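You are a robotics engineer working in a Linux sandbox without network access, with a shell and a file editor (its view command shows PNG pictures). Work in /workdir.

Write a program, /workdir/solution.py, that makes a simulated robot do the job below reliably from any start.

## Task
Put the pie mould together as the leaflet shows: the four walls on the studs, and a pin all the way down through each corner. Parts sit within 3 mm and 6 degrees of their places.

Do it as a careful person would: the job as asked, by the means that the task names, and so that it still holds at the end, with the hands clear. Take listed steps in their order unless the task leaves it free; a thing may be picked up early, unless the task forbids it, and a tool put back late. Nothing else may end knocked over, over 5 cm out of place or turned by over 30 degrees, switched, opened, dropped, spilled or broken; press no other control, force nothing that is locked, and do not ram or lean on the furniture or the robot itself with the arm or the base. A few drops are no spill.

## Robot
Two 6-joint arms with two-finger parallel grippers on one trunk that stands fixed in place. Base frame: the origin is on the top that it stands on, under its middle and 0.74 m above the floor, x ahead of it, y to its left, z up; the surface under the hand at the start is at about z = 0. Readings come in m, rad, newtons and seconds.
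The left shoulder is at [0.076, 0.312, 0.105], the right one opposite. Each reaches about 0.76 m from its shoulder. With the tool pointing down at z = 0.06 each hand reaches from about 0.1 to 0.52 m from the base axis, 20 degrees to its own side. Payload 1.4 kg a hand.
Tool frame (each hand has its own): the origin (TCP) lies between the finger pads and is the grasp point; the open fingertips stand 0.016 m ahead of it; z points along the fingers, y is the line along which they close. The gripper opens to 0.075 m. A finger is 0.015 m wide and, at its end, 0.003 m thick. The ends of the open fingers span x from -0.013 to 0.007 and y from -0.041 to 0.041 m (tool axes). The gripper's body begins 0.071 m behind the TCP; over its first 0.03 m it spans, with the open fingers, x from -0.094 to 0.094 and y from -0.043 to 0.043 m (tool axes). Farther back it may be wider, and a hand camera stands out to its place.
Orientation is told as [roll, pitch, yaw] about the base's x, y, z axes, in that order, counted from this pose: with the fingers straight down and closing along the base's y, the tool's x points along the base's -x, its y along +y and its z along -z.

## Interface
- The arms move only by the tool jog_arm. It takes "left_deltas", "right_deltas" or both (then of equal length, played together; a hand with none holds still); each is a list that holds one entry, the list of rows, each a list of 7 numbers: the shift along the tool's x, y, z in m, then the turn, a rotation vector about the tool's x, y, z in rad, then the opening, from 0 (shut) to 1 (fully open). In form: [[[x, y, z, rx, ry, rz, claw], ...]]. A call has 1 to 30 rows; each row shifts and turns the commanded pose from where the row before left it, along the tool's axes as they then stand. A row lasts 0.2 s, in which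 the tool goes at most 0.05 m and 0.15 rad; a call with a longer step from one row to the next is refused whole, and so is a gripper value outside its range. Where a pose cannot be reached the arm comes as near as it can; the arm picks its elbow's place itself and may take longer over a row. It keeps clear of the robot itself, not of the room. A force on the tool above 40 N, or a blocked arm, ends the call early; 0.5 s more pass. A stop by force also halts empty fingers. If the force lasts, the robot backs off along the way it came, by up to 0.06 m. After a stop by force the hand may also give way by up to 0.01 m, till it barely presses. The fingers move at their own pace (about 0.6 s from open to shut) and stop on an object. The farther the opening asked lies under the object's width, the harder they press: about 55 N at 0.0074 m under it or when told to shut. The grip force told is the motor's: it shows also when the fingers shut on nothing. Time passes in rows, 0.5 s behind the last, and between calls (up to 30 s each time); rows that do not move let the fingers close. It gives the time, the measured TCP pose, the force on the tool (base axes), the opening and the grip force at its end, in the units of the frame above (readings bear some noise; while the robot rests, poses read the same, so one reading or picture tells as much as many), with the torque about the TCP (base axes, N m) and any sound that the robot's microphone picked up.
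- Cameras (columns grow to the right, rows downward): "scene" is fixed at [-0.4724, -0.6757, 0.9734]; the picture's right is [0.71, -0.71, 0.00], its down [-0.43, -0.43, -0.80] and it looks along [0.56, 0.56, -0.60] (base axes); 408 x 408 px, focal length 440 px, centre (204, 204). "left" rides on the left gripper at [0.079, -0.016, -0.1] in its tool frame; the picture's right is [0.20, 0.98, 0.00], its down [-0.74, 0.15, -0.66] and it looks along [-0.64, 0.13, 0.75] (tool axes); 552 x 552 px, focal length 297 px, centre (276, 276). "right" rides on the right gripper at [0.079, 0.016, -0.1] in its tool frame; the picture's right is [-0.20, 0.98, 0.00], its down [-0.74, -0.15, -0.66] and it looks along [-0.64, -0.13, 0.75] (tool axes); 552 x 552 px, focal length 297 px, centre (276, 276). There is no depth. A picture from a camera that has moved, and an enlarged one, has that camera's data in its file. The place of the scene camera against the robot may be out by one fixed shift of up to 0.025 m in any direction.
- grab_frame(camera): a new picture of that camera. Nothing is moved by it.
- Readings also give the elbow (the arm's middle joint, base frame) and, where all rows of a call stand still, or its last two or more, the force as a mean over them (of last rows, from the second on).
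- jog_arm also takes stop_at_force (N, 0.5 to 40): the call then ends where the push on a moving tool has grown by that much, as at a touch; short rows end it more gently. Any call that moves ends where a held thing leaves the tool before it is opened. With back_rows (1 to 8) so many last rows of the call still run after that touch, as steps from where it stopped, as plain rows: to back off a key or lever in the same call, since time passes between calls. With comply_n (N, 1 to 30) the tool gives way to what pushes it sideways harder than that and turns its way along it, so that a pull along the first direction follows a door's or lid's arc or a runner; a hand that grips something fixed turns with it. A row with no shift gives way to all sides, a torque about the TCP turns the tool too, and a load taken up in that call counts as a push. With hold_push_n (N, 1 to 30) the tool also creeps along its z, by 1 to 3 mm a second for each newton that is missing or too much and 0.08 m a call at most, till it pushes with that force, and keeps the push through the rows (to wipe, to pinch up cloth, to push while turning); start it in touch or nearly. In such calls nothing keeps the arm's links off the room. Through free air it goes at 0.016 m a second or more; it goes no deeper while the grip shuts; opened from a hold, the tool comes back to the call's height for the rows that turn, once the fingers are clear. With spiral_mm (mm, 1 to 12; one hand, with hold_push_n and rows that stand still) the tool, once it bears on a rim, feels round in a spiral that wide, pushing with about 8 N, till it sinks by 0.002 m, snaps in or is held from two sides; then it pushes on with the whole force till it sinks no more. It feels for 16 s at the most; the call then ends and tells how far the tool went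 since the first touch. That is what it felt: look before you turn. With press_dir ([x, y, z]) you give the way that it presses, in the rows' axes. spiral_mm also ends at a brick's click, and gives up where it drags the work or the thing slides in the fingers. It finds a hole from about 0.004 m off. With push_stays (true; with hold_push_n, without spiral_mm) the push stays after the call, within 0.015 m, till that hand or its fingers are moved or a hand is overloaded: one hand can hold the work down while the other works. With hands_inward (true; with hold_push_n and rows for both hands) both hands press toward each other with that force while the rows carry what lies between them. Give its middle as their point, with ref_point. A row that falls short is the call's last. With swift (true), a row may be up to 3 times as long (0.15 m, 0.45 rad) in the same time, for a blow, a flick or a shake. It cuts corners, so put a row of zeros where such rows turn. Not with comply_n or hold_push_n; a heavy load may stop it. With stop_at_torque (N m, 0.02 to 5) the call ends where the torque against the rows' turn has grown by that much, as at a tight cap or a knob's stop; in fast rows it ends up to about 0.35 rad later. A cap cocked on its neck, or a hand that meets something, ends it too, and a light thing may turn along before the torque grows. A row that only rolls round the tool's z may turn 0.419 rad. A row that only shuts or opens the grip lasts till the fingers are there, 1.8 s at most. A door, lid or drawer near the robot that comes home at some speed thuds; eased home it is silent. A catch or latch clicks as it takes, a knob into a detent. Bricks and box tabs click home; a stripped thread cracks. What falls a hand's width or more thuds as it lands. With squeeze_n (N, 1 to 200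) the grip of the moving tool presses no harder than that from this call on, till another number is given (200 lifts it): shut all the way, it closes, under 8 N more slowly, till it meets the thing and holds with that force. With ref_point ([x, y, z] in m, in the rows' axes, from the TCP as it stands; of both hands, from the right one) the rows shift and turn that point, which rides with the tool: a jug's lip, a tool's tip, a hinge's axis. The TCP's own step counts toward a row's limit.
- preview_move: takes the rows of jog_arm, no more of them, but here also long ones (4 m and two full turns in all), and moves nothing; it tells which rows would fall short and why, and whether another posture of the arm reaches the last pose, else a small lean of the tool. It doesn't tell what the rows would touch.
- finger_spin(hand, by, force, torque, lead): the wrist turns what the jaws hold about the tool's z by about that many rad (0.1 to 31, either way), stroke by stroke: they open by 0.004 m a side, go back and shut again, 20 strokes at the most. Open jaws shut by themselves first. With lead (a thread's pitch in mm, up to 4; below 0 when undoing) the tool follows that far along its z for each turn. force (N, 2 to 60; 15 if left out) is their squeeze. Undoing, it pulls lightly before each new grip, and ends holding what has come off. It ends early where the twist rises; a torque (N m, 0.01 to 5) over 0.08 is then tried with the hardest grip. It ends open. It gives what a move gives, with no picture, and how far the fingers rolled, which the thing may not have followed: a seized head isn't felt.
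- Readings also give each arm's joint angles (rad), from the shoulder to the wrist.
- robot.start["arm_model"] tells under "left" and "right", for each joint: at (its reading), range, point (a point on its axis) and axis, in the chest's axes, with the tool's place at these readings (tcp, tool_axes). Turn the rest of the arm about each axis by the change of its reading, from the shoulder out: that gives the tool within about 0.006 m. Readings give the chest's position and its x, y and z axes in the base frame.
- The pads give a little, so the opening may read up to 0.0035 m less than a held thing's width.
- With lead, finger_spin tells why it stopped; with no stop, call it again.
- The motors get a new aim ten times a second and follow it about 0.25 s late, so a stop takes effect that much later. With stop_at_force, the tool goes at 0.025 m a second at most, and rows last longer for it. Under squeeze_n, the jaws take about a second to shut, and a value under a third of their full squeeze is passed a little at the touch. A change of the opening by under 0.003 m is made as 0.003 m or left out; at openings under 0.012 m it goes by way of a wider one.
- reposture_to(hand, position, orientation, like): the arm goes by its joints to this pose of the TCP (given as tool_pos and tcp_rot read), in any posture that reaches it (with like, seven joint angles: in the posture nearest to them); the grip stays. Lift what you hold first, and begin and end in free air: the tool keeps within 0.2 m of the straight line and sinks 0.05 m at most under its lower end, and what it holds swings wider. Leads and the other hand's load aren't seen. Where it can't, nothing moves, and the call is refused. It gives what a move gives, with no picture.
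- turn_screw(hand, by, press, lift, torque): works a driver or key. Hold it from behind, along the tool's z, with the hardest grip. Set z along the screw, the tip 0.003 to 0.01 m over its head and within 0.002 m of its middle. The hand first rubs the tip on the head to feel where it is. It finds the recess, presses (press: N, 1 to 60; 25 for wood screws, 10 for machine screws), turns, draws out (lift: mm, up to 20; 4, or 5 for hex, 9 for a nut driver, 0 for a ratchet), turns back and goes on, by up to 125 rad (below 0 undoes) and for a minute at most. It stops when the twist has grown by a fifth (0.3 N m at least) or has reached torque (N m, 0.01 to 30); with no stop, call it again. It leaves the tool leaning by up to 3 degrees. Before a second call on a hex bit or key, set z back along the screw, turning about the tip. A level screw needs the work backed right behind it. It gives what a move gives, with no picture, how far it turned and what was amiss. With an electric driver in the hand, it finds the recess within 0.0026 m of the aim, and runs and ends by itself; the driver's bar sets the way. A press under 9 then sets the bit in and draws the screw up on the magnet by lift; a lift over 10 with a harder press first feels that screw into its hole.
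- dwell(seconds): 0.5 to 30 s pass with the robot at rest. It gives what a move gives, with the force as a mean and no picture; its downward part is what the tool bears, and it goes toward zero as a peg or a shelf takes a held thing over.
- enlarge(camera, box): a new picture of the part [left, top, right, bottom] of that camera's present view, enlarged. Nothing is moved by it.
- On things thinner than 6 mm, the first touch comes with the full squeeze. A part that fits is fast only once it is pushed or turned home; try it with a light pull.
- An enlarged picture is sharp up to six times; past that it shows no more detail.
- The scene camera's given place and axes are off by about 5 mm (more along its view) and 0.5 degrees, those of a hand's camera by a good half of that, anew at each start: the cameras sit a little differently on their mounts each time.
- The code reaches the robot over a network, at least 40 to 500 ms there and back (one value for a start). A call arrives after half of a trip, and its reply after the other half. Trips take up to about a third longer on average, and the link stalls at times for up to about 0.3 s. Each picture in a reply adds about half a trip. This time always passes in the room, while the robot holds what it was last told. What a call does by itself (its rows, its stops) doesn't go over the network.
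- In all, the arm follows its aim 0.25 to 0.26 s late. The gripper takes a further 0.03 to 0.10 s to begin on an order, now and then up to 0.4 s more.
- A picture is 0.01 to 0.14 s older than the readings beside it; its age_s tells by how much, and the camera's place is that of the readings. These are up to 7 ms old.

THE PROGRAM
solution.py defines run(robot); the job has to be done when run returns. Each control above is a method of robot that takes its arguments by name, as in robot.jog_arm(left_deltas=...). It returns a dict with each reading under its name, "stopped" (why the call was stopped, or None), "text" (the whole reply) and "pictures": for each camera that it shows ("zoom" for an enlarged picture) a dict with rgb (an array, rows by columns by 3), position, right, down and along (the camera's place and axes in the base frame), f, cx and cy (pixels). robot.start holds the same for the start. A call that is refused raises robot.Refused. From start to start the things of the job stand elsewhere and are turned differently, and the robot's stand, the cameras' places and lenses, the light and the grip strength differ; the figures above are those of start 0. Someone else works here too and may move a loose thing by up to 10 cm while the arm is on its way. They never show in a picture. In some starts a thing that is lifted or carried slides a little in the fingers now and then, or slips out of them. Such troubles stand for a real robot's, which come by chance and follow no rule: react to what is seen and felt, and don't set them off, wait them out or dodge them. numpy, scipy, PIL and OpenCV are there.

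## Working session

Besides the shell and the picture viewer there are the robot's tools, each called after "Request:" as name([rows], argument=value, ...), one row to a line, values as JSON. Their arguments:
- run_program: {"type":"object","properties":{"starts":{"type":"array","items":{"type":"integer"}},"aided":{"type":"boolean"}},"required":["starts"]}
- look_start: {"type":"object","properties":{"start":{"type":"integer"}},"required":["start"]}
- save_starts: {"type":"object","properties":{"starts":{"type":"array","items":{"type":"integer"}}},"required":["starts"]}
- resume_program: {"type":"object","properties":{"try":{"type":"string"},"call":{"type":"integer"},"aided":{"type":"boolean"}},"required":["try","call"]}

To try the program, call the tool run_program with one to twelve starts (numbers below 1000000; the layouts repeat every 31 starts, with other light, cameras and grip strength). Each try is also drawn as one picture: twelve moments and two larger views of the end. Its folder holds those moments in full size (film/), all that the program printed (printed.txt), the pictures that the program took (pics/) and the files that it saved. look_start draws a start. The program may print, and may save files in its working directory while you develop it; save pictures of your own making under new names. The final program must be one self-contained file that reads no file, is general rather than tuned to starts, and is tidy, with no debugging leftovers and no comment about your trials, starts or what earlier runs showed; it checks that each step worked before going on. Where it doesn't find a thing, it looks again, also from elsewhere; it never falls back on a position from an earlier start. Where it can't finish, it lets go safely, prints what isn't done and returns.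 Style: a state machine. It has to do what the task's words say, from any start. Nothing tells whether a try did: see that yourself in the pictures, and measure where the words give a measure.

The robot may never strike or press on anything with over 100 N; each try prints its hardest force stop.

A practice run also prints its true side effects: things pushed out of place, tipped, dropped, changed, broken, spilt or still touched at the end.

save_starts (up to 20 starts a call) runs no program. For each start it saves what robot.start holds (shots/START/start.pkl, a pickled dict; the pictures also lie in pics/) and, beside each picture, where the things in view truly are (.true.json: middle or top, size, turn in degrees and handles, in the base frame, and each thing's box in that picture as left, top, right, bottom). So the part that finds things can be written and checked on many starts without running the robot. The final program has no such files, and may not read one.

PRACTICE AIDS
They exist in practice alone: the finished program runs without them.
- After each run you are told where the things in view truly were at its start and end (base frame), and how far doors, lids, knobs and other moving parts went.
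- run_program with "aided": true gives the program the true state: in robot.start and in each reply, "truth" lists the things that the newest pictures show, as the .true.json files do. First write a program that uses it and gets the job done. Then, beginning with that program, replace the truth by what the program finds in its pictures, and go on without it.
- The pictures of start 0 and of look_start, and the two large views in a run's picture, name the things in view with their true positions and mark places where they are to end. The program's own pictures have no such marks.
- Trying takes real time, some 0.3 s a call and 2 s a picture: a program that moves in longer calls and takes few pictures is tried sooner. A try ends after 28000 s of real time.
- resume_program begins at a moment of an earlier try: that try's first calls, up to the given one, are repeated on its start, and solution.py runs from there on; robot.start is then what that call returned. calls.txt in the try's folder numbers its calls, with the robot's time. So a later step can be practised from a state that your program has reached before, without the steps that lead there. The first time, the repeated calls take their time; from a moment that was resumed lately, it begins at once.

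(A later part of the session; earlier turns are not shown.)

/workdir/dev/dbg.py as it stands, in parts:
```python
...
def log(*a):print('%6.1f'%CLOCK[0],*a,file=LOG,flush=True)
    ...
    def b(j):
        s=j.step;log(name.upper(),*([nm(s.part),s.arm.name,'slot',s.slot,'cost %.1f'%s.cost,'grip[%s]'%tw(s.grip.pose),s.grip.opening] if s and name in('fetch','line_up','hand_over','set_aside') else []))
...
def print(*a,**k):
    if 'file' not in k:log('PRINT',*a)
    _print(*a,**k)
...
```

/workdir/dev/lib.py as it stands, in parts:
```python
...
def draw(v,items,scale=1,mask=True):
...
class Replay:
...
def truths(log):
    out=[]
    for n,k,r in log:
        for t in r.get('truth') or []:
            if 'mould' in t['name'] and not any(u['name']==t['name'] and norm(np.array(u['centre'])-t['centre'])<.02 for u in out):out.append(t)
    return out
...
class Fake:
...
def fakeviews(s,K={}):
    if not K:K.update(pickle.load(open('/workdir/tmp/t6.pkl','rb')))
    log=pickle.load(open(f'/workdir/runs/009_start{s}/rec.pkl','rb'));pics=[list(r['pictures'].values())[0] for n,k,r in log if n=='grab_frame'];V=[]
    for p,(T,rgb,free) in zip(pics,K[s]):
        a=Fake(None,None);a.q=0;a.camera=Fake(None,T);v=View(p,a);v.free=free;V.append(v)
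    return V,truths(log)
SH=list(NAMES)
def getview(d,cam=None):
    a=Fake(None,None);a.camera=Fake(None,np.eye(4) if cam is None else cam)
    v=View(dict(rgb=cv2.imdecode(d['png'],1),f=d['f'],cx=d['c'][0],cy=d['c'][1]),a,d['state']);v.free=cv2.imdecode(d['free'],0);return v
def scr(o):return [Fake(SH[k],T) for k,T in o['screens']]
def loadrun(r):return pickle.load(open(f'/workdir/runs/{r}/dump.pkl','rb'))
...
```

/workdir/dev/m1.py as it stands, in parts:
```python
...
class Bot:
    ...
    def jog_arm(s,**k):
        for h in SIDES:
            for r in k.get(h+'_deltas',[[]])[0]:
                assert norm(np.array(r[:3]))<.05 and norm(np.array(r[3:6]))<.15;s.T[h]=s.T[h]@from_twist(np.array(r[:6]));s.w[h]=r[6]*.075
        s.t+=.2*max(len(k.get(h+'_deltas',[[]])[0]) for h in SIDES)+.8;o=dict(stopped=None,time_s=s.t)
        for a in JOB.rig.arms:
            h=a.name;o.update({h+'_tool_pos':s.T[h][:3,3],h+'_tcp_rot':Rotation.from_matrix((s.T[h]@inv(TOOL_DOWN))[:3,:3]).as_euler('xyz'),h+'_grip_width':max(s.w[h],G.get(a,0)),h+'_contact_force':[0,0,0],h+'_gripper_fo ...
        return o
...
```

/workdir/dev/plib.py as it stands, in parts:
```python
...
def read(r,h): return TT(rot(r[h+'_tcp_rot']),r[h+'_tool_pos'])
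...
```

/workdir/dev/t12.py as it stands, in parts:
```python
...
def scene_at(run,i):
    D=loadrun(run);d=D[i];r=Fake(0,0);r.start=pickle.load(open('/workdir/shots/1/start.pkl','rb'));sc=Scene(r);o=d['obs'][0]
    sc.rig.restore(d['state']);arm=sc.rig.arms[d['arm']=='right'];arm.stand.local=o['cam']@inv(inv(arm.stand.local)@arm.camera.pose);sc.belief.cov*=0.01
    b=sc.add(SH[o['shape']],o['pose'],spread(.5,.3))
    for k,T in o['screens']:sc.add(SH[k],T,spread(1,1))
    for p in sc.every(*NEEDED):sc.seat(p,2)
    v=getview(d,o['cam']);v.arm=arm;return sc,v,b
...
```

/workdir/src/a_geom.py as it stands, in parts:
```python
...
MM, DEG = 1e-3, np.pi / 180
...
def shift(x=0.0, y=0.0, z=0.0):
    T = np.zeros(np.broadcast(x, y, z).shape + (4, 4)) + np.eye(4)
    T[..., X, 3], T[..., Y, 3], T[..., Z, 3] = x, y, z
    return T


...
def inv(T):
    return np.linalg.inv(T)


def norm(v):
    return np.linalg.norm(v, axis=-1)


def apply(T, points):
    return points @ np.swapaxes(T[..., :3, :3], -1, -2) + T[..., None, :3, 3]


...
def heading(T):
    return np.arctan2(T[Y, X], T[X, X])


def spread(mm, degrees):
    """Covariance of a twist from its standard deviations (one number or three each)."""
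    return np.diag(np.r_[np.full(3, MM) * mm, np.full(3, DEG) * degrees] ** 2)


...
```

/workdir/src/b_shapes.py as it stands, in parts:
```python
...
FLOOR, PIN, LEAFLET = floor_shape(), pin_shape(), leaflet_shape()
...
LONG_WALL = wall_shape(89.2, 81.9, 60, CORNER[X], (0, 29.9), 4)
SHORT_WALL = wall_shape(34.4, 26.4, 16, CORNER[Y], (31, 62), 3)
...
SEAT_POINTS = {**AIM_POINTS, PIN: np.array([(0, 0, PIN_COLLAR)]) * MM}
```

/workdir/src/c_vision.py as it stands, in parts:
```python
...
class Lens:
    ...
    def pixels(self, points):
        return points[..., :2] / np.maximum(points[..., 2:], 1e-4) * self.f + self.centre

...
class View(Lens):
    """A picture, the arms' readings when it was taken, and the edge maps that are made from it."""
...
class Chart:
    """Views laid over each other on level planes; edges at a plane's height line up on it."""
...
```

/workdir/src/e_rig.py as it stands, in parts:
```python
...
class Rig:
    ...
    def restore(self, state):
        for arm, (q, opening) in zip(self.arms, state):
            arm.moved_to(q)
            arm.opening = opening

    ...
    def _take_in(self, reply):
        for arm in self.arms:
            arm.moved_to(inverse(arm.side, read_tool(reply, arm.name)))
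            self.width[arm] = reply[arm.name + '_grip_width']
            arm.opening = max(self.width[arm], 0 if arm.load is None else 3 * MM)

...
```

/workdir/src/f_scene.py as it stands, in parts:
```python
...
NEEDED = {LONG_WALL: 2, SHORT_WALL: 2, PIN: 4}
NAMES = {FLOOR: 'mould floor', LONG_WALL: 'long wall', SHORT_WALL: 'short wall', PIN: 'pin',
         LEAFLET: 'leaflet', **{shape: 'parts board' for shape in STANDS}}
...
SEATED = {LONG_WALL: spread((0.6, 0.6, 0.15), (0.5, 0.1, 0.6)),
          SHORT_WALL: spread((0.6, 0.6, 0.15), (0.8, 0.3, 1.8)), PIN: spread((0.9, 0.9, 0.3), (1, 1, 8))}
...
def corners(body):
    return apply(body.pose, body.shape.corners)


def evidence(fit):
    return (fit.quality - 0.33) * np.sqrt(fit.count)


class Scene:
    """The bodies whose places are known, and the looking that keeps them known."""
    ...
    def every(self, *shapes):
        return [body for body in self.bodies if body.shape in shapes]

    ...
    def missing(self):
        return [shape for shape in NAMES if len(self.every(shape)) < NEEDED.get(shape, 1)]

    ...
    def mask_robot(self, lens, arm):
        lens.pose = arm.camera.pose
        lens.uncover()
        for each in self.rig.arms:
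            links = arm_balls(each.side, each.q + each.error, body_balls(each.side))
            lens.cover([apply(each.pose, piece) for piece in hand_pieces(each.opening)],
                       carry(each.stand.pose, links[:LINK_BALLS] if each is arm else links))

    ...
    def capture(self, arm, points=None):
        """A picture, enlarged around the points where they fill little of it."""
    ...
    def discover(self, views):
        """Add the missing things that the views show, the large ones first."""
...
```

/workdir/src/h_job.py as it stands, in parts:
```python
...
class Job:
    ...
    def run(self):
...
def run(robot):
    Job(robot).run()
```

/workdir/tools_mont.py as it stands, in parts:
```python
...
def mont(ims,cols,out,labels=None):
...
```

```bash
cd /workdir && awk '$1>=560 && $1<=660' runs/011_start0/log.txt | grep -v "route\|long\|short" | cut -c1-150; grep "berth\|LINE_UP" runs/011_start0/log.txt runs/011_start8/log.txt | cut -c1-160; tail -30 runs/011_start0/printed.txt | cut -c1-250
```

```text
 566.2    glide r miss [ 0.4 -0.3  0.9] 0.1deg F [-1. -0. -1.]
 568.9    glide r miss [ 0.7 -0.6  0.7] 0.1deg F [-3. -3. -4.]
 571.0    glide r miss [0.4 0.3 5.1] 0.3deg F [-1.  0.  2.]
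 572.5    grip r 0.02 -> 0.0202 0.1
 575.0    glide r miss [ 1.4 -0.  -0.2] 0.2deg F [-4. -4. -4.]
 575.0 CHECK
 575.0    v97 l x2.6 floor0 q0.58 n302 d[-0.2 -0.4 0.2 -0.1 0.1 0.0] 
 575.0    v97 l x2.6 pin8 q0.59 n54 d[0.3 -0.1 -0.7 0.4 -0.8 2.7] 
 575.0    berth pin8 3 0.2 -0.2 -0.6 0.4 -0.7 2.0
 575.0 FETCH pin11 left slot 0 cost 2.1 grip[-6.4 0.0 6.1 0.0 150.0 0.0] 0.026
 585.8    v98 l x1.7 parts board1 q0.45 n150 d[0.8 -1.8 1.9 -0.6 0.2 0.1] 
 585.8    v98 l x1.7 pin11 q0.61 n73 d[1.4 -0.7 -0.1 -0.9 0.5 2.2] 
 585.8   grasp left pin11 grip[-6.4 0.0 6.1 0.0 150.0 0.0] 0.026 up
 592.5    v99 l x1.0 pin11 q0.53 n60 d[1.1 -0.2 1.2 0.0 -0.1 -3.4] 
 595.0    glide l miss [ 0.5  0.5 -2.9] 0.7deg F [-0.  0.  0.]
 596.5    glide l miss [ 0.  -0.3 -1.5] 0.7deg F [2. 2. 1.]
 599.0    glide l miss [-0.1 -0.5 -2.3] 0.4deg F [ 0.  0. -0.]
 600.5    glide l miss [-0.1 -0.7 -1.4] 0.4deg F [ 0. -0.  0.]
 602.0    grip l 0 -> 0.0032 55.2
 604.7    glide l miss [-0.9  0.2 -1.3] 0.2deg F [ 1. -1.  1.]
 604.7    v100 l x1.5 pin11 q0.44 n37 d[1.2 -0.5 2.2 -0.1 -0.4 -0.2] hold[-2.1 -0.3 -1.1 0.2 -0.5 0.2]
 604.7 LINE_UP pin11 left slot 0 cost 2.1 grip[-6.4 0.0 6.1 0.0 150.0 0.0] 0.026
 615.0    v101 l x1.0 floor0 q0.68 n531 d[1.6 1.2 1.4 0.2 0.3 -0.2] 
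 615.0    v101 l x1.0 pin11 q0.59 n35 d[-1.0 -0.2 1.2 -0.4 1.3 -0.1] hold[-2.0 -0.3 -1.8 0.5 0.2 0.1]
 618.0    glide l miss [ 0.3  1.4 -1.7] 0.4deg F [ 1. -0.  1.]
 619.5    glide l miss [-0.1  1.2 -2.7] 0.3deg F [-1. -0. -1.]
 621.0    glide l miss [0.5 0.6 0.1] 0.2deg F [ 1.  1. -1.]
 627.5    v102 r x2.9 floor0 q0.67 n220 d[-2.8 -1.9 1.2 -0.1 0.4 -0.1] 
 627.5    v102 r x2.9 pin11 q0.58 n30 d[0.9 0.2 -0.2 0.0 -0.1 -0.1] hold[-2.4 -0.3 -1.1 0.5 0.1 0.1]
 627.5    v103 l x1.6 floor0 q0.66 n451 d[-0.6 0.2 0.1 0.0 -0.0 0.1] 
 627.5    v103 l x1.6 pin11 q0.53 n36 d[0.0 -0.0 0.2 -0.0 0.0 0.0] hold[-2.7 -0.3 -1.0 0.5 0.1 0.1]
 631.7    glide l miss [ 0.5 -0.3 -0.5] 0.3deg F [-0.  0.  0.]
 633.2    glide l miss [-0.3 -0.6  1.2] 0.2deg F [-0.  0.  1.]
 634.7    glide l miss [-0.4 -0.  -0.2] 0.2deg F [-1.  1. -2.]
 634.7    v104 r x2.9 floor0 q0.69 n210 d[-0.3 -0.1 -0.1 0.0 0.0 -0.1] 
 634.7    v104 r x2.9 pin11 q0.56 n28 d[-0.1 -0.0 0.1 0.0 -0.4 0.0] hold[-2.6 -0.3 -1.1 0.5 -0.2 0.1]
 634.7    v105 l x1.6 floor0 q0.68 n437 d[-1.1 -0.3 0.1 -0.0 0.0 0.1] 
 634.7    v105 l x1.6 pin11 q0.62 n35 d[-0.0 0.0 0.0 0.1 0.1 0.0] hold[-2.6 -0.3 -1.2 0.4 -0.2 0.1]
 634.7 LOWER
 639.6    glide l miss [-0.2 -0.3  0.2] 0.3deg F [0. 1. 0.]
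 642.3    glide l miss [0.5 0.  1. ] 0.3deg F [-3.  0. -2.]
 644.4    glide l miss [-0.  -0.7  3.1] 0.2deg F [0. 0. 2.]
 645.9    grip l 0.02 -> 0.0202 0.2
 648.4    glide l miss [ 0.7 -0.6  0. ] 0.3deg F [ 2. -1.  1.]
 648.4 CHECK
 648.4    v106 r x2.9 floor0 q0.68 n253 d[-0.1 0.2 -0.1 0.2 0.1 -0.1] 
 648.4    v106 r x2.9 pin11 q0.61 n50 d[-0.4 -0.2 -0.7 -0.1 0.2 -2.0] 
 648.4    berth pin11 0 0.3 -0.4 -0.7 -0.1 0.1 88.5
 648.4 FETCH pin10 left slot 1 cost 2.2 grip[-7.8 0.0 4.2 0.0 135.0 0.0] 0.026
 657.4    v107 l x1.8 parts board1 q0.56 n146 d[-0.1 0.1 0.2 0.3 0.2 -0.2] 
 657.4    v107 l x1.8 pin10 q0.64 n57 d[2.0 -0.2 0.0 -1.2 -0.3 1.2] 
 657.4   grasp left pin10 grip[-7.8 0.0 4.2 0.0 135.0 0.0] 0.026 up
runs/011_start0/log.txt:  84.0 LINE_UP long4 right slot 1 cost 1.1 grip[-4.1 0.4 52.5 0.0 165.0 0.0] 0.034
runs/011_start0/log.txt: 124.7    berth long4 1 -0.4 0.3 0.7 0.1 -0.3 0.1
runs/011_start0/log.txt: 131.0    berth long4 1 -0.4 0.6 0.2 -0.2 0.1 0.0
runs/011_start0/log.txt: 204.9 LINE_UP long5 right slot 0 cost 11.8 grip[-35.9 0.4 52.5 178.5 0.0 -23.5] 0.034
runs/011_start0/log.txt: 242.4    berth long5 0 0.9 0.3 0.3 0.1 0.0 -0.0
runs/011_start0/log.txt: 248.4    berth long5 0 0.7 0.5 -0.0 0.2 0.0 -0.0
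runs/011_start0/log.txt: 278.9 LINE_UP short6 right slot 1 cost 0.7 grip[-4.1 0.4 52.5 0.0 165.0 0.0] 0.034
runs/011_start0/log.txt: 351.6    berth short6 1 -0.5 0.2 0.3 0.0 0.1 -0.0
runs/011_start0/log.txt: 358.3    berth short6 1 -0.2 0.0 0.2 -0.1 -0.1 0.1
runs/011_start0/log.txt: 383.0 LINE_UP short7 left slot 0 cost 1.3 grip[-4.1 0.4 52.5 0.0 165.0 0.0] 0.034
runs/011_start0/log.txt: 430.2    berth short7 0 -0.1 -0.3 0.6 -0.0 -0.1 -0.1
runs/011_start0/log.txt: 437.6    berth short7 0 -0.3 0.2 -0.1 0.1 -0.1 -0.1
runs/011_start0/log.txt: 465.8 LINE_UP pin9 right slot 2 cost 1.7 grip[4.6 0.0 7.6 178.5 0.0 -23.5] 0.026
runs/011_start0/log.txt: 503.6    berth pin9 None 0.5 2.1 -2.4 1.7 -3.5 3.1
runs/011_start0/log.txt: 512.1    berth pin9 None -0.5 3.5 -4.9 2.0 -2.7 1.1
runs/011_start0/log.txt: 517.0    berth pin9 2 0.2 1.2 -2.0 2.4 -2.2 -0.1
runs/011_start0/log.txt: 541.3 LINE_UP pin8 right slot 3 cost 1.7 grip[4.6 0.0 7.6 178.5 0.0 -23.5] 0.026
runs/011_start0/log.txt: 575.0    berth pin8 3 0.2 -0.2 -0.6 0.4 -0.7 2.0
runs/011_start0/log.txt: 604.7 LINE_UP pin11 left slot 0 cost 2.1 grip[-6.4 0.0 6.1 0.0 150.0 0.0] 0.026
runs/011_start0/log.txt: 648.4    berth pin11 0 0.3 -0.4 -0.7 -0.1 0.1 88.5
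runs/011_start0/log.txt: 674.4 LINE_UP pin10 left slot 1 cost 2.2 grip[-7.8 0.0 4.2 0.0 135.0 0.0] 0.026
runs/011_start0/log.txt: 716.4    berth pin10 1 -0.6 0.4 -0.3 -0.3 -1.7 -178.9
runs/011_start8/log.txt:  87.9 LINE_UP long4 right slot 0 cost 0.5 grip[-4.1 0.4 52.5 0.0 165.0 0.0] 0.034
runs/011_start8/log.txt: 146.3    berth long4 0 -0.7 0.2 0.6 -0.2 -0.2 -0.2
runs/011_start8/log.txt: 152.9    berth long4 0 -0.3 -0.0 0.4 0.3 -0.0 -0.2
runs/011_start8/log.txt: 180.9 LINE_UP long5 left slot 1 cost 0.6 grip[-4.1 0.4 52.5 0.0 165.0 0.0] 0.034
runs/011_start8/log.txt: 220.8    berth long5 1 -0.6 0.0 0.8 -0.1 0.1 -0.1
runs/011_start8/log.txt: 228.0    berth long5 1 -0.5 -0.4 0.4 -0.2 -0.1 -0.2
runs/011_start8/log.txt: 257.5 LINE_UP short7 left slot 1 cost 0.8 grip[-4.1 0.4 52.5 0.0 165.0 0.0] 0.034
runs/011_start8/log.txt: 293.1    berth short7 1 -0.0 1.1 0.2 0.1 0.0 -0.2
runs/011_start8/log.txt: 300.2    berth short7 1 -0.0 0.5 0.0 -0.1 0.2 -0.3
runs/011_start8/log.txt: 332.0 LINE_UP short6 left slot 0 cost 1.0 grip[4.1 0.4 52.5 178.5 0.0 -23.5] 0.034
runs/011_start8/log.txt: 369.7    berth short6 0 0.0 -0.6 -0.0 -0.2 -0.1 -0.2
runs/011_start8/log.txt: 378.2    berth short6 0 0.6 -0.3 0.4 -0.3 -0.0 -0.1
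runs/011_start8/log.txt: 416.3 LINE_UP pin10 left slot 2 cost 1.5 grip[-4.6 0.0 7.6 0.0 165.0 0.0] 0.026
runs/011_start8/log.txt: 461.3    berth pin10 2 0.5 0.2 -0.5 -0.6 1.4 178.0
runs/011_start8/log.txt: 488.3 LINE_UP pin11 left slot 3 cost 1.5 grip[-4.6 0.0 7.6 0.0 165.0 0.0] 0.026
runs/011_start8/log.txt: 539.2    berth pin11 3 0.3 0.0 0.1 0.5 0.0 178.3
runs/011_start8/log.txt: 584.7 LINE_UP pin8 right slot 1 cost 2.2 grip[0.2 0.0 8.9 178.5 0.0 23.5] 0.026
runs/011_start8/log.txt: 636.3    berth pin8 1 -0.4 0.7 -0.2 -1.5 1.0 0.9
runs/011_start8/log.txt: 673.9 LINE_UP pin9 right slot 0 cost 2.3 grip[0.2 0.0 8.9 178.5 0.0 23.5] 0.026
runs/011_start8/log.txt: 720.7    berth pin9 0 -0.4 0.5 -0.2 -0.6 0.4 1.1
The pie mould is put together.
```

```bash
cd /workdir && head -40 runs/011_start3/log.txt | cut -c1-150; cat dev/t11.py dev/t10.py
```

```text
   0.0 SURVEY
  41.7    found floor0 [ 0.397 -0.058  0.007] yaw -176 tilt 0 None on None
  41.7    found parts board1 [0.316 0.272 0.02 ] yaw -3 tilt 0 None on None
  41.7    found parts board2 [ 0.368 -0.352  0.021] yaw 15 tilt -0 None on None
  41.7    found leaflet3 [0.596 0.311 0.123] yaw 4 tilt 0 None on None
  41.7    found long4 [ 0.417 -0.339  0.044] yaw 104 tilt 1 None on None
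  41.7    found long5 [0.427 0.276 0.043] yaw -108 tilt 0 None on None
  41.7    found short6 [0.304 0.156 0.043] yaw 62 tilt 0 None on None
  41.7    found pin7 [0.278 0.309 0.051] yaw 86 tilt 0 None on parts board1
  41.7    found pin8 [ 0.338 -0.396  0.053] yaw 105 tilt 0 None on parts board2
  41.7    found pin9 [ 0.312 -0.455  0.053] yaw 105 tilt 0 None on parts board2
  41.7    found pin10 [0.24  0.361 0.051] yaw 85 tilt 0 None on parts board1
  41.7 SURVEY
 110.3    found floor0 [ 0.396 -0.058  0.007] yaw -176 tilt 0 None on None
 110.3    found parts board1 [0.316 0.272 0.02 ] yaw -3 tilt 0 None on None
 110.3    found parts board2 [ 0.367 -0.351  0.021] yaw 15 tilt -0 None on None
 110.3    found leaflet3 [0.596 0.311 0.123] yaw 4 tilt 0 None on None
 110.3    found long4 [ 0.417 -0.339  0.044] yaw 104 tilt 1 None on None
 110.3    found long5 [0.427 0.276 0.043] yaw -108 tilt 0 None on None
 110.3    found short6 [0.304 0.156 0.043] yaw 62 tilt 0 None on None
 110.3    found pin7 [0.278 0.309 0.051] yaw 86 tilt -0 None on parts board1
 110.3    found pin8 [ 0.338 -0.395  0.053] yaw 105 tilt 0 None on parts board2
 110.3    found pin9 [ 0.311 -0.454  0.053] yaw 105 tilt 0 None on parts board2
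 110.3    found pin10 [0.24  0.361 0.052] yaw 85 tilt -0 None on parts board1
 110.3    found short11 [ 0.455 -0.212  0.045] yaw -77 tilt -0 None on None
 110.3 FETCH long4 right slot 0 cost 0.8 grip[4.1 0.4 52.5 178.5 0.0 -23.5] 0.034
 110.3    route r 1 [-0.46 -0.04  1.86  0.96 -0.64 -0.82]
 141.4    v28 r x1.0 long4 q0.65 n323 d[2.3 1.4 -0.2 -1.6 -0.8 0.0] 
 141.4   grasp right long4 grip[4.1 0.4 52.5 178.5 0.0 -23.5] 0.034 up
 141.4    route r 1 [-0.04  0.33  1.47  1.28  0.24  1.25]
 147.2    v29 r x1.0 long4 q0.74 n202 d[1.3 -2.1 0.8 0.4 0.1 0.1] 
 150.1    glide r miss [-1.1  0.1 -1. ] 0.3deg F [-0.  0. -1.]
 152.8    glide r miss [ 0.6  0.4 -0.5] 0.1deg F [4. 0. 0.]
 154.4    grip r 0 -> 0.0027 52.9
 157.1    glide r miss [-0.9  0.7 -6.6] 0.8deg F [-1. -0. -3.]
 157.1    v30 r x1.0 long4 q0.56 n73 d[-2.3 -5.4 0.7 -5.8 2.3 0.3] hold[-0.3 0.0 -0.1 -5.6 -2.2 1.1]
 157.1 LINE_UP long4 right slot 0 cost 0.8 grip[4.1 0.4 52.5 178.5 0.0 -23.5] 0.034
 157.1    route r 2 [0.57 0.54 1.12 1.36 0.17 0.46]
 163.5    v31 r x1.0 floor0 q0.71 n168 d[1.8 -0.8 0.0 0.1 -0.1 0.1] 
 163.5    v31 r x1.0 long4 q0.43 n75 d[-0.0 -0.7 -0.2 -0.4 -0.2 0.2] hold[-0.6 0.1 0.2 -5.9 -2.1 1.0]
exec(open('/workdir/dev/lib.py').read())
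ims=[]
for r in('010_start1','010_start7','010_start8','010_start16'):
    D=loadrun(r);k=0
    for i,d in enumerate(D):
        for o in d['obs']:
            if SH[o['shape']] is PIN and not o['held'] and d['f']>450 and k<2 and o['n']>55:
                v=getview(d,o['cam']);p=v.pixels(apply(inv(o['cam'])@o['pose'],np.array([[0,0,-.008]])))[0].astype(int);x,y=np.clip(p-70,0,552-140);ims.append(cv2.resize(v.rgb[y:y+140,x:x+140,::-1],None,fx=3,fy=3,interpolation=cv2.INTER_CUBIC));k+=1
D=loadrun('010_start1')
for i,x,y in((18,60,350),(78,260,200),(78,60,200),(81,200,130)):ims.append(cv2.resize(getview(D[i]).rgb[y:y+140,x:x+140,::-1],None,fx=3,fy=3,interpolation=cv2.INTER_CUBIC))
mont(ims,4,'tmp/a.png')
exec(open('/workdir/dev/lib.py').read())
GREY=0.
def TRACE(sc,shape,fit):
    if shape not in NEEDED:print(' ',NAMES[shape],shape is BOARDS[1],fit.pose[:3,3].round(3),round(heading(fit.pose)/DEG),'q%.2f n%d e%.1f'%(fit.quality,fit.count,evidence(fit)),sc._has_room(shape,fit.pose))
NEEDED[PIN]=NEEDED[LONG_WALL]=NEEDED[SHORT_WALL]=0
for s in map(int,sys.argv[1:]):
    R=Replay(f'runs/009_start{s}/rec.pkl');tr=truths(R.log);sc=Scene(R);V=[];out=[];t0=time.time()
    while R.i<len(R.log):
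        if R.log[R.i][0]=='jog_arm':sc.rig._take_in(R.jog_arm());continue
        V.append(sc.capture(sc.rig.arms[R.log[R.i][1]['camera']=='right']))
    print(s,[(t['name'][:7],true_pose(t)[:2,3].round(3).tolist(),round(heading(true_pose(t))/DEG)) for t in tr if 'wall' not in t['name'] and 'pin' not in t['name']])
    sc.discover(V);F=sc.every(FLOOR)[0].pose;print(' floor',F[:3,3],heading(F)/DEG,time.time()-t0)
```

```bash
cd /workdir && ls shots | tr '\n' ' '; python - <<'E'
import pickle
s=pickle.load(open('shots/1/start.pkl','rb'))
for j in s['arm_model']['left']['joints'] if 'joints' in s['arm_model']['left'] else s['arm_model']['left']: print(j if isinstance(j,str) else j.get('range'))
E
cat > dev/s1.py <<'E'
exec(open('/workdir/dev/lib.py').read())
# replay the first survey of runs: python dev/s1.py 011.3 009.2
def survey_of(r):
    n,s=r.split('.');s=int(s)
    if n=='009':
        R=Replay(f'/workdir/runs/009_start{s}/rec.pkl');tr=truths(R.log);sc=Scene(R);V=[]
        while R.i<len(R.log):
            if R.log[R.i][0]=='jog_arm':sc.rig._take_in(R.jog_arm());continue
            V.append(sc.capture(sc.rig.arms[R.log[R.i][1]['camera']=='right']))
        return sc,V,tr
    D=loadrun(f'{n}_start{s}');R=Fake(0,0);R.start=pickle.load(open('/workdir/shots/1/start.pkl','rb'));sc=Scene(R);V=[]
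    for d in D[:14]:
        sc.rig.restore(d['state']);arm=sc.rig.arms[d['arm']=='right']
        v=View(dict(rgb=cv2.imdecode(d['png'],1),f=d['f'],cx=d['c'][0],cy=d['c'][1]),arm,d['state']);sc.mask_robot(v,arm);V.append(v)
    return sc,V,truths([(0,0,d) for d in D[:14]])
def report(sc,tr):
    out=[]
    for t in tr:
        if 'wall' in t['name'] or 'pin' in t['name']:
            sh=PIN if 'pin' in t['name'] else LONG_WALL if 'long' in t['name'] else SHORT_WALL
            e=min([norm(corners(b).mean(0)-t['centre']) for b in sc.every(sh)]+[9])
            if e>.012:out.append('MISS %s %s tilt %s'%(t['name'],t['centre'],t.get('tilt')))
    return out,[NAMES[m] for m in sc.missing()]
if __name__=='__main__':
  for r in sys.argv[1:]:
    t0=time.time();sc,V,tr=survey_of(r);sc.discover(V);print(r,*report(sc,tr),'%.0fs'%(time.time()-t0),flush=True)
E
python dev/s1.py 011.3
```

```text
0 1 10 11 12 13 14 15 16 17 18 19 2 20 21 22 23 24 25 26 27 28 29 3 30 4 5 6 7 8 9 at
range
point
axis
slides
tcp
tool_axes
011.3 ['MISS short mould wall [0.456, -0.205, 0.043] tilt 0'] ['short wall'] 66s
```

```bash
cd /workdir && cat > dev/s2.py <<'E'
__name__='x';exec(open('/workdir/dev/s1.py').read())
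import cProfile,pstats
sc,V,tr=survey_of(sys.argv[1])
t=[t for t in tr if sys.argv[2] in t['name']];print([(u['centre'],u['yaw']) for u in t])
S=Chart.search
def search(ch,shape,*a,**k):
    r=S(ch,shape,*a,**k)
    if shape is SHORT_WALL:print([('%.2f'%s,apply(T,shape.corners).mean(0).round(3).tolist(),round(heading(T)/DEG)) for s,T in r])
    return r
Chart.search=search
F=fit_shape
def fit_shape(views,shape,T,*a):
    f=F(views,shape,T,*a)
    if shape is SHORT_WALL:print(apply(T,shape.corners).mean(0).round(3),apply(f.pose,shape.corners).mean(0).round(3),round(heading(f.pose)/DEG),'q%.2f n%d e%.1f'%(f.quality,f.count,evidence(f)))
    return f
cProfile.run('sc.discover(V)','/tmp/prof');pstats.Stats('/tmp/prof').sort_stats('cumtime').print_stats(22)
ims=[];lab=[]
c=np.array(t[int(sys.argv[3])]['centre'])
for i,v in enumerate(V):
    p=v.pixels(apply(inv(v.pose),c[None]))[0]
    if (p>0).all() and (p<552).all():
        x,y=np.clip(p.astype(int)-70,0,552-140);ims.append(cv2.resize(draw(v,[])[y:y+140,x:x+140],None,fx=3,fy=3,interpolation=cv2.INTER_CUBIC));lab.append(str(i))
mont(ims,4,'tmp/a.png',lab)
E
python dev/s2.py 011.3 short 1 2>&1 | cut -c1-220; python - <<'E'
import pickle
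s=pickle.load(open('/workdir/shots/1/start.pkl','rb'));print(s['arm_model']['left']['range'])
E
```

```text
[([0.304, 0.16, 0.043], -118.0), ([0.456, -0.205, 0.043], 103.0)]
[('0.24', [0.436, -0.396, 0.031], 107), ('0.22', [0.428, -0.36, 0.031], 102), ('0.20', [0.42, -0.332, 0.031], 102), ('0.20', [0.304, 0.148, 0.031], 58)]
[('0.31', [0.304, 0.156, 0.043], 58), ('0.29', [0.428, -0.38, 0.043], 102), ('0.28', [0.42, -0.352, 0.043], 102), ('0.27', [0.408, -0.304, 0.043], 107)]
[('0.22', [0.32, 0.54, 0.009], -88), ('0.20', [0.448, -0.384, 0.009], 102), ('0.20', [0.392, 0.54, 0.009], 0), ('0.19', [0.228, -0.592, 0.009], 92)]
[('0.19', [0.392, 0.536, 0.021], 0), ('0.19', [0.32, 0.532, 0.021], -88), ('0.18', [0.244, 0.536, 0.021], 0), ('0.18', [0.444, -0.384, 0.021], 102)]
[('0.22', [0.32, 0.532, 0.007], 92), ('0.22', [0.228, -0.584, 0.007], -92), ('0.21', [0.376, -0.584, 0.007], -92), ('0.21', [0.38, 0.532, 0.007], -88)]
[('0.19', [0.38, 0.528, 0.019], -97), ('0.19', [0.32, 0.528, 0.019], 88), ('0.18', [0.376, -0.576, 0.019], -92), ('0.18', [0.228, -0.576, 0.019], -92)]
[0.304 0.156 0.043] [0.304 0.157 0.044] 62 q0.50 n1138 e5.8
[ 0.428 -0.38   0.043] [ 0.428 -0.38   0.041] 103 q0.39 n732 e1.6
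[ 0.42  -0.352  0.043] [ 0.419 -0.352  0.046] 104 q0.32 n752 e-0.3
[ 0.408 -0.304  0.043] [ 0.407 -0.303  0.043] 104 q0.38 n963 e1.7
[ 0.436 -0.396  0.031] [ 0.436 -0.394  0.038] 103 q0.39 n519 e1.4
[0.32  0.532 0.007] [ 0.321  0.537 -0.003] 91 q0.18 n831 e-4.4
[ 0.428 -0.36   0.031] [ 0.43  -0.357  0.035] 105 q0.39 n369 e1.1
[0.32  0.54  0.009] [0.322 0.543 0.007] -90 q0.21 n996 e-3.6
[ 0.228 -0.584  0.007] [ 0.224 -0.592 -0.006] -92 q0.22 n540 e-2.6
[ 0.376 -0.584  0.007] [ 0.377 -0.592 -0.005] -90 q0.20 n814 e-3.8
[0.38  0.532 0.007] [0.382 0.535 0.003] -90 q0.19 n904 e-4.3
[ 0.42  -0.332  0.031] [ 0.423 -0.333  0.037] 104 q0.38 n401 e1.0
[0.304 0.148 0.031] [0.304 0.157 0.044] 61 q0.50 n1142 e5.8
[ 0.448 -0.384  0.009] [ 0.45  -0.383  0.008] 105 q0.30 n143 e-0.4
[0.392 0.54  0.009] [0.387 0.544 0.001] 0 q0.17 n1055 e-5.3
[0.392 0.536 0.021] [0.385 0.539 0.016] 0 q0.15 n1028 e-5.7
Sun Dec 27 14:46:26 2026    /tmp/prof

         3864881 function calls (3819031 primitive calls) in 70.759 seconds

   Ordered by: cumulative time
   List reduced from 351 to 22 due to restriction <22>

   ncalls  tottime  percall  cumtime  percall filename:lineno(function)
        1    0.000    0.000   70.759   70.759 {built-in method builtins.exec}
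        1    0.000    0.000   70.759   70.759 <string>:1(<module>)
        1    0.008    0.008   70.759   70.759 /workdir/src/f_scene.py:206(discover)
      194    0.002    0.000   35.958    0.185 /workdir/dev/s2.py:12(fit_shape)
      194    0.011    0.000   35.940    0.185 /workdir/src/c_vision.py:210(fit_shape)
        2    0.000    0.000   31.867   15.933 /workdir/src/f_scene.py:240(_find_parts)
        4    0.002    0.000   30.594    7.648 /workdir/src/f_scene.py:261(_admit)
       18    0.001    0.000   25.156    1.398 /workdir/dev/s2.py:6(search)
       18    2.455    0.136   25.153    1.397 /workdir/src/c_vision.py:242(search)
      194    1.165    0.006   18.703    0.096 /workdir/src/c_vision.py:183(fine_fit)
      194    7.079    0.036   17.226    0.089 /workdir/src/c_vision.py:153(rough_fit)
   190932    3.242    0.000   14.199    0.000 /workdir/src/c_vision.py:226(level)
     3953    1.570    0.000   13.299    0.003 /workdir/src/c_vision.py:86(__init__)
       86    5.440    0.063   11.276    0.131 /workdir/src/c_vision.py:60(bearing_maps)
        6    0.563    0.094    7.679    1.280 /workdir/src/c_vision.py:218(__init__)
   190932    7.552    0.000    7.552    0.000 {scaleAdd}
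        3    0.005    0.002    7.483    2.494 /workdir/src/f_scene.py:251(_chart)
   123640    7.410    0.000    7.410    0.000 {method 'reduce' of 'numpy.ufunc' objects}
        2    0.002    0.001    6.270    3.135 /workdir/src/f_scene.py:194(review)
    17037    2.294    0.000    6.183    0.000 /workdir/src/b_shapes.py:72(hides)
     2700    0.273    0.000    5.915    0.002 /workdir/src/c_vision.py:55(edge_maps)
     1887    3.713    0.002    5.530    0.003 /workdir/src/c_vision.py:116(peaks)


[[-2.58309, 3.01942], [-1.53589, 2.05949], [0.0, 0.0], [0.03491, 3.05433], [-1.53589, 1.53589], [0.03491, 3.10669], [-2.05949, 2.05949]]
```

```bash
cd /workdir && cat > dev/t13.py <<'E'
exec(open('/workdir/dev/lib.py').read())
import re
rng=np.random.default_rng(0)
JAM={PIN:spread((0.1,0.1,6),0.1),LONG_WALL:spread((1.5,1.5,4),(3,2,1)),SHORT_WALL:spread((1.5,1.5,4),(3,4,2))}
for r in sorted(glob.glob('/workdir/runs/01[01]*')):
    L=open(r+'/log.txt').read().splitlines();D=loadrun(r.split('/')[-1])
    for k,l in enumerate(L):
        if l.endswith('CHECK'):
            m=re.search(r'v(\d+)',L[k+1])
            if not m:continue
            d=D[int(m.group(1))];o=d['obs'][-1];sh=SH[o['shape']]
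            if sh not in NEEDED:continue
            v=getview(d,o['cam']);S=scr(o);out=[]
            for low in(0,.004,.008,.02):
                T=shift(z=-low)@o['prior'];cov=spread(.5,.3)+SEATED[sh]
                a=fit_shape([v],sh,T,cov,S,rng);b=fit_shape([v],sh,T@shift(z=.004),cov+JAM[sh],S,rng)
                rise=lambda f:(apply(inv(T)@f.pose,SEAT_POINTS[sh])-SEAT_POINTS[sh])[:,2].max()*1000
                out.append('q%.2f %4.1f / q%.2f %4.1f'%(a.quality,rise(a),b.quality,rise(b)))
            print(r[-9:],m.group(1),NAMES[sh][:5],'n%3d'%a.count,'el%.0f'%np.degrees(np.arcsin((o['cam']-o['prior'])[2,3]/norm((o['cam']-o['prior'])[:3,3]))),' | '.join(out))
E
python dev/t13.py
```

```text
10_start1 22 long  n231 el41 q0.60  0.5 / q0.62  1.2 | q0.65  3.2 / q0.61  5.0 | q0.38  2.2 / q0.61  8.8 | q0.17  2.0 / q0.60 20.5
10_start1 35 long  n259 el25 q0.75  0.3 / q0.75  0.2 | q0.64  3.4 / q0.75  4.2 | q0.32  2.1 / q0.75  8.2 | q0.14  0.5 / q0.75 20.2
10_start1 50 short n140 el52 q0.63  0.6 / q0.70  3.7 | q0.54  0.8 / q0.70  7.6 | q0.38  0.5 / q0.70 11.5 | q0.23  0.2 / q0.45 10.7
10_start1 73 short n104 el37 q0.70  1.1 / q0.73  2.1 | q0.52  1.1 / q0.74  5.9 | q0.27  0.4 / q0.74  9.8 | q0.24  0.1 / q0.58 17.9
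0_start16 36 long  n118 el21 q0.64  0.5 / q0.68  1.0 | q0.47  2.8 / q0.68  5.0 | q0.38  0.7 / q0.68  9.0 | q0.27  0.1 / q0.47 18.4
0_start16 51 long  n110 el37 q0.68  0.3 / q0.71  0.8 | q0.58  1.4 / q0.71  4.7 | q0.32 -0.4 / q0.72  8.7 | q0.24  0.3 / q0.63 19.5
0_start16 68 short n206 el34 q0.64  0.5 / q0.63  0.8 | q0.54  3.9 / q0.63  4.7 | q0.28 -0.0 / q0.63  8.7 | q0.19  0.7 / q0.63 20.7
0_start16 79 short n 83 el35 q0.66  0.9 / q0.67  1.9 | q0.46  1.5 / q0.67  5.9 | q0.29  0.9 / q0.67  9.8 | q0.20  0.3 / q0.66 21.3
0_start16 92 pin n 22 el28 q0.51 -0.7 / q0.58 -1.9 | q0.61  0.5 / q0.58  2.1 | q0.35  0.1 / q0.58  6.0 | q0.39 -0.2 / q0.55 17.7
10_start7 24 long  n104 el31 q0.60  0.9 / q0.58  1.1 | q0.51  2.2 / q0.62  4.6 | q0.28 -0.2 / q0.65  8.5 | q0.19 -0.1 / q0.67 20.2
10_start7 39 long  n 92 el42 q0.76  1.3 / q0.79  1.9 | q0.49  1.9 / q0.79  5.9 | q0.35  0.2 / q0.78  9.9 | q0.25  0.2 / q0.78 21.8
10_start7 56 short n 95 el41 q0.70  0.8 / q0.69  1.2 | q0.50  1.3 / q0.69  5.1 | q0.27 -0.0 / q0.69  9.0 | q0.18  0.2 / q0.69 20.6
10_start7 73 short n 91 el35 q0.71  1.3 / q0.76  2.0 | q0.50  1.4 / q0.75  5.9 | q0.34  0.2 / q0.75  9.9 | q0.26  0.2 / q0.75 21.7
10_start7 84 pin n 43 el39 q0.51 -0.5 / q0.62 -3.1 | q0.62  0.2 / q0.60  0.8 | q0.55  1.4 / q0.62  4.7 | q0.31 -0.4 / q0.62 16.4
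10_start7 99 pin n 27 el23 q0.56  0.0 / q0.56  0.1 | q0.44  1.1 / q0.62  3.1 | q0.26  0.7 / q0.65  7.0 | q0.37 -0.1 / q0.59 19.1
10_start8 24 long  n213 el49 q0.66  1.1 / q0.69  2.6 | q0.65  3.1 / q0.69  6.4 | q0.40  1.4 / q0.69 10.1 | q0.30  0.3 / q0.58 14.6
10_start8 37 long  n107 el25 q0.57  0.2 / q0.65  1.2 | q0.54  2.2 / q0.60  3.4 | q0.32 -0.4 / q0.62  7.2 | q0.23  0.1 / q0.53 19.1
10_start8 54 short n 82 el35 q0.60  1.3 / q0.65  1.9 | q0.33  1.5 / q0.65  5.8 | q0.22 -0.1 / q0.64  9.8 | q0.15 -0.0 / q0.65 21.3
10_start8 69 short n195 el32 q0.61  0.8 / q0.63  1.2 | q0.50  2.8 / q0.63  5.2 | q0.26  1.5 / q0.63  9.2 | q0.17  0.7 / q0.62 21.1
10_start8 80 pin n 30 el25 q0.55 -0.7 / q0.56 -3.0 | q0.55  0.4 / q0.59  1.0 | q0.33  0.4 / q0.58  5.0 | q0.27 -0.1 / q0.57 16.8
10_start8 110 pin n 21 el33 q0.11 -0.8 / q0.15 -3.8 | q0.12 -0.6 / q0.14 -4.6 | q0.08  0.2 / q0.12 -0.5 | q0.22  0.2 / q0.28 -5.2
11_start0 26 long  n289 el27 q0.59  0.2 / q0.61  0.3 | q0.66  3.3 / q0.62  4.3 | q0.34  3.1 / q0.62  8.3 | q0.15  1.1 / q0.61 20.3
11_start0 45 long  n116 el41 q0.68  0.0 / q0.68  0.1 | q0.53  1.3 / q0.68  4.0 | q0.30 -0.0 / q0.70  7.9 | q0.21  0.4 / q0.65 18.7
11_start0 66 short n137 el31 q0.62  0.2 / q0.62  0.4 | q0.47  0.5 / q0.62  4.3 | q0.33  0.2 / q0.62  8.2 | q0.27  0.6 / q0.62 20.1
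11_start0 79 short n 95 el38 q0.73  0.0 / q0.74 -0.2 | q0.54  1.1 / q0.74  3.8 | q0.36  0.7 / q0.74  7.6 | q0.24  0.3 / q0.74 19.1
11_start0 88 pin n 34 el34 q0.52 -0.2 / q0.58 -1.3 | q0.52  1.1 / q0.58  2.7 | q0.30  0.7 / q0.59  6.6 | q0.39 -0.1 / q0.59 18.5
11_start0 97 pin n 26 el30 q0.60 -0.4 / q0.60 -0.8 | q0.48  1.3 / q0.59  3.2 | q0.24  0.3 / q0.59  7.1 | q0.39 -0.3 / q0.59 19.0
11_start0 106 pin n 18 el18 q0.61 -0.4 / q0.64 -0.7 | q0.43  0.7 / q0.64  3.3 | q0.37  0.1 / q0.64  7.2 | q0.37 -0.0 / q0.63 19.2
11_start0 115 pin n 32 el29 q0.61 -0.1 / q0.60 -0.3 | q0.50  1.1 / q0.60  3.7 | q0.36  0.4 / q0.59  7.6 | q0.36 -0.2 / q0.59 19.5
11_start3 78 long  n100 el32 q0.67  1.0 / q0.70  2.0 | q0.49  2.0 / q0.72  5.6 | q0.32  0.5 / q0.71  9.6 | q0.20  0.2 / q0.71 21.4
11_start3 89 long  n 78 el23 q0.52 -0.2 / q0.53 -0.5 | q0.45  2.6 / q0.54  3.6 | q0.18 -0.1 / q0.54  7.3 | q0.11  0.2 / q0.45 -4.1
11_start3 109 short n124 el28 q0.55  0.0 / q0.56  0.1 | q0.50  3.1 / q0.56  4.0 | q0.25  1.5 / q0.56  8.0 | q0.21 -0.0 / q0.56 19.9
11_start3 128 short n 88 el34 q0.45 -0.4 / q0.49 -1.0 | q0.48  1.2 / q0.49  3.0 | q0.24  0.3 / q0.49  6.9 | q0.22  0.1 / q0.50 18.6
11_start3 135 pin n 27 el32 q0.50 -0.2 / q0.50 -0.5 | q0.48  1.0 / q0.47  3.4 | q0.28  0.7 / q0.46  7.4 | q0.25  0.1 / q0.49 18.2
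11_start3 146 pin n 27 el26 q0.53  0.1 / q0.53  0.3 | q0.42  0.6 / q0.53  4.3 | q0.30  0.2 / q0.53  8.2 | q0.38  0.3 / q0.54 20.2
11_start3 161 pin n 36 el37 q0.46 -0.2 / q0.48 -0.6 | q0.50  1.2 / q0.48  3.3 | q0.17  0.7 / q0.48  7.2 | q0.15 -0.4 / q0.49 19.1
11_start8 30 long  n 74 el50 q0.76  0.3 / q0.76  0.8 | q0.68  0.7 / q0.75  4.7 | q0.61  1.1 / q0.75  8.4 | q0.25  0.1 / q0.73 20.2
11_start8 41 long  n108 el35 q0.64  0.3 / q0.64  0.7 | q0.58  1.7 / q0.64  4.6 | q0.28 -0.3 / q0.56  7.9 | q0.23  0.2 / q0.59 18.7
11_start8 52 short n 84 el31 q0.62  0.1 / q0.62  0.1 | q0.49  1.8 / q0.62  4.0 | q0.26 -0.1 / q0.62  7.9 | q0.21  0.2 / q0.63 19.7
11_start8 63 short n190 el30 q0.61  0.3 / q0.61  0.4 | q0.52  2.9 / q0.61  4.4 | q0.23 -0.1 / q0.61  8.4 | q0.16  0.6 / q0.61 20.3
11_start8 71 pin n 12 el18 q0.59 -0.1 / q0.67 -0.5 | q0.40  0.8 / q0.69  3.4 | q0.31  0.4 / q0.68  7.5 | q0.51 -0.1 / q0.69 19.3
11_start8 80 pin n 30 el18 q0.63  0.1 / q0.63  0.2 | q0.41  0.5 / q0.63  4.1 | q0.32 -0.1 / q0.63  8.1 | q0.39 -0.4 / q0.68 18.9
11_start8 90 pin n 19 el41 q0.43 -0.0 / q0.50 -0.4 | q0.42  0.1 / q0.48  3.3 | q0.42 -0.1 / q0.51  6.9 | q0.42  0.1 / q0.48 19.6
11_start8 100 pin n 15 el21 q0.58 -0.1 / q0.58 -0.2 | q0.42  0.4 / q0.58  3.8 | q0.40 -0.1 / q0.58  7.7 | q0.48 -0.1 / q0.60 19.6
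```

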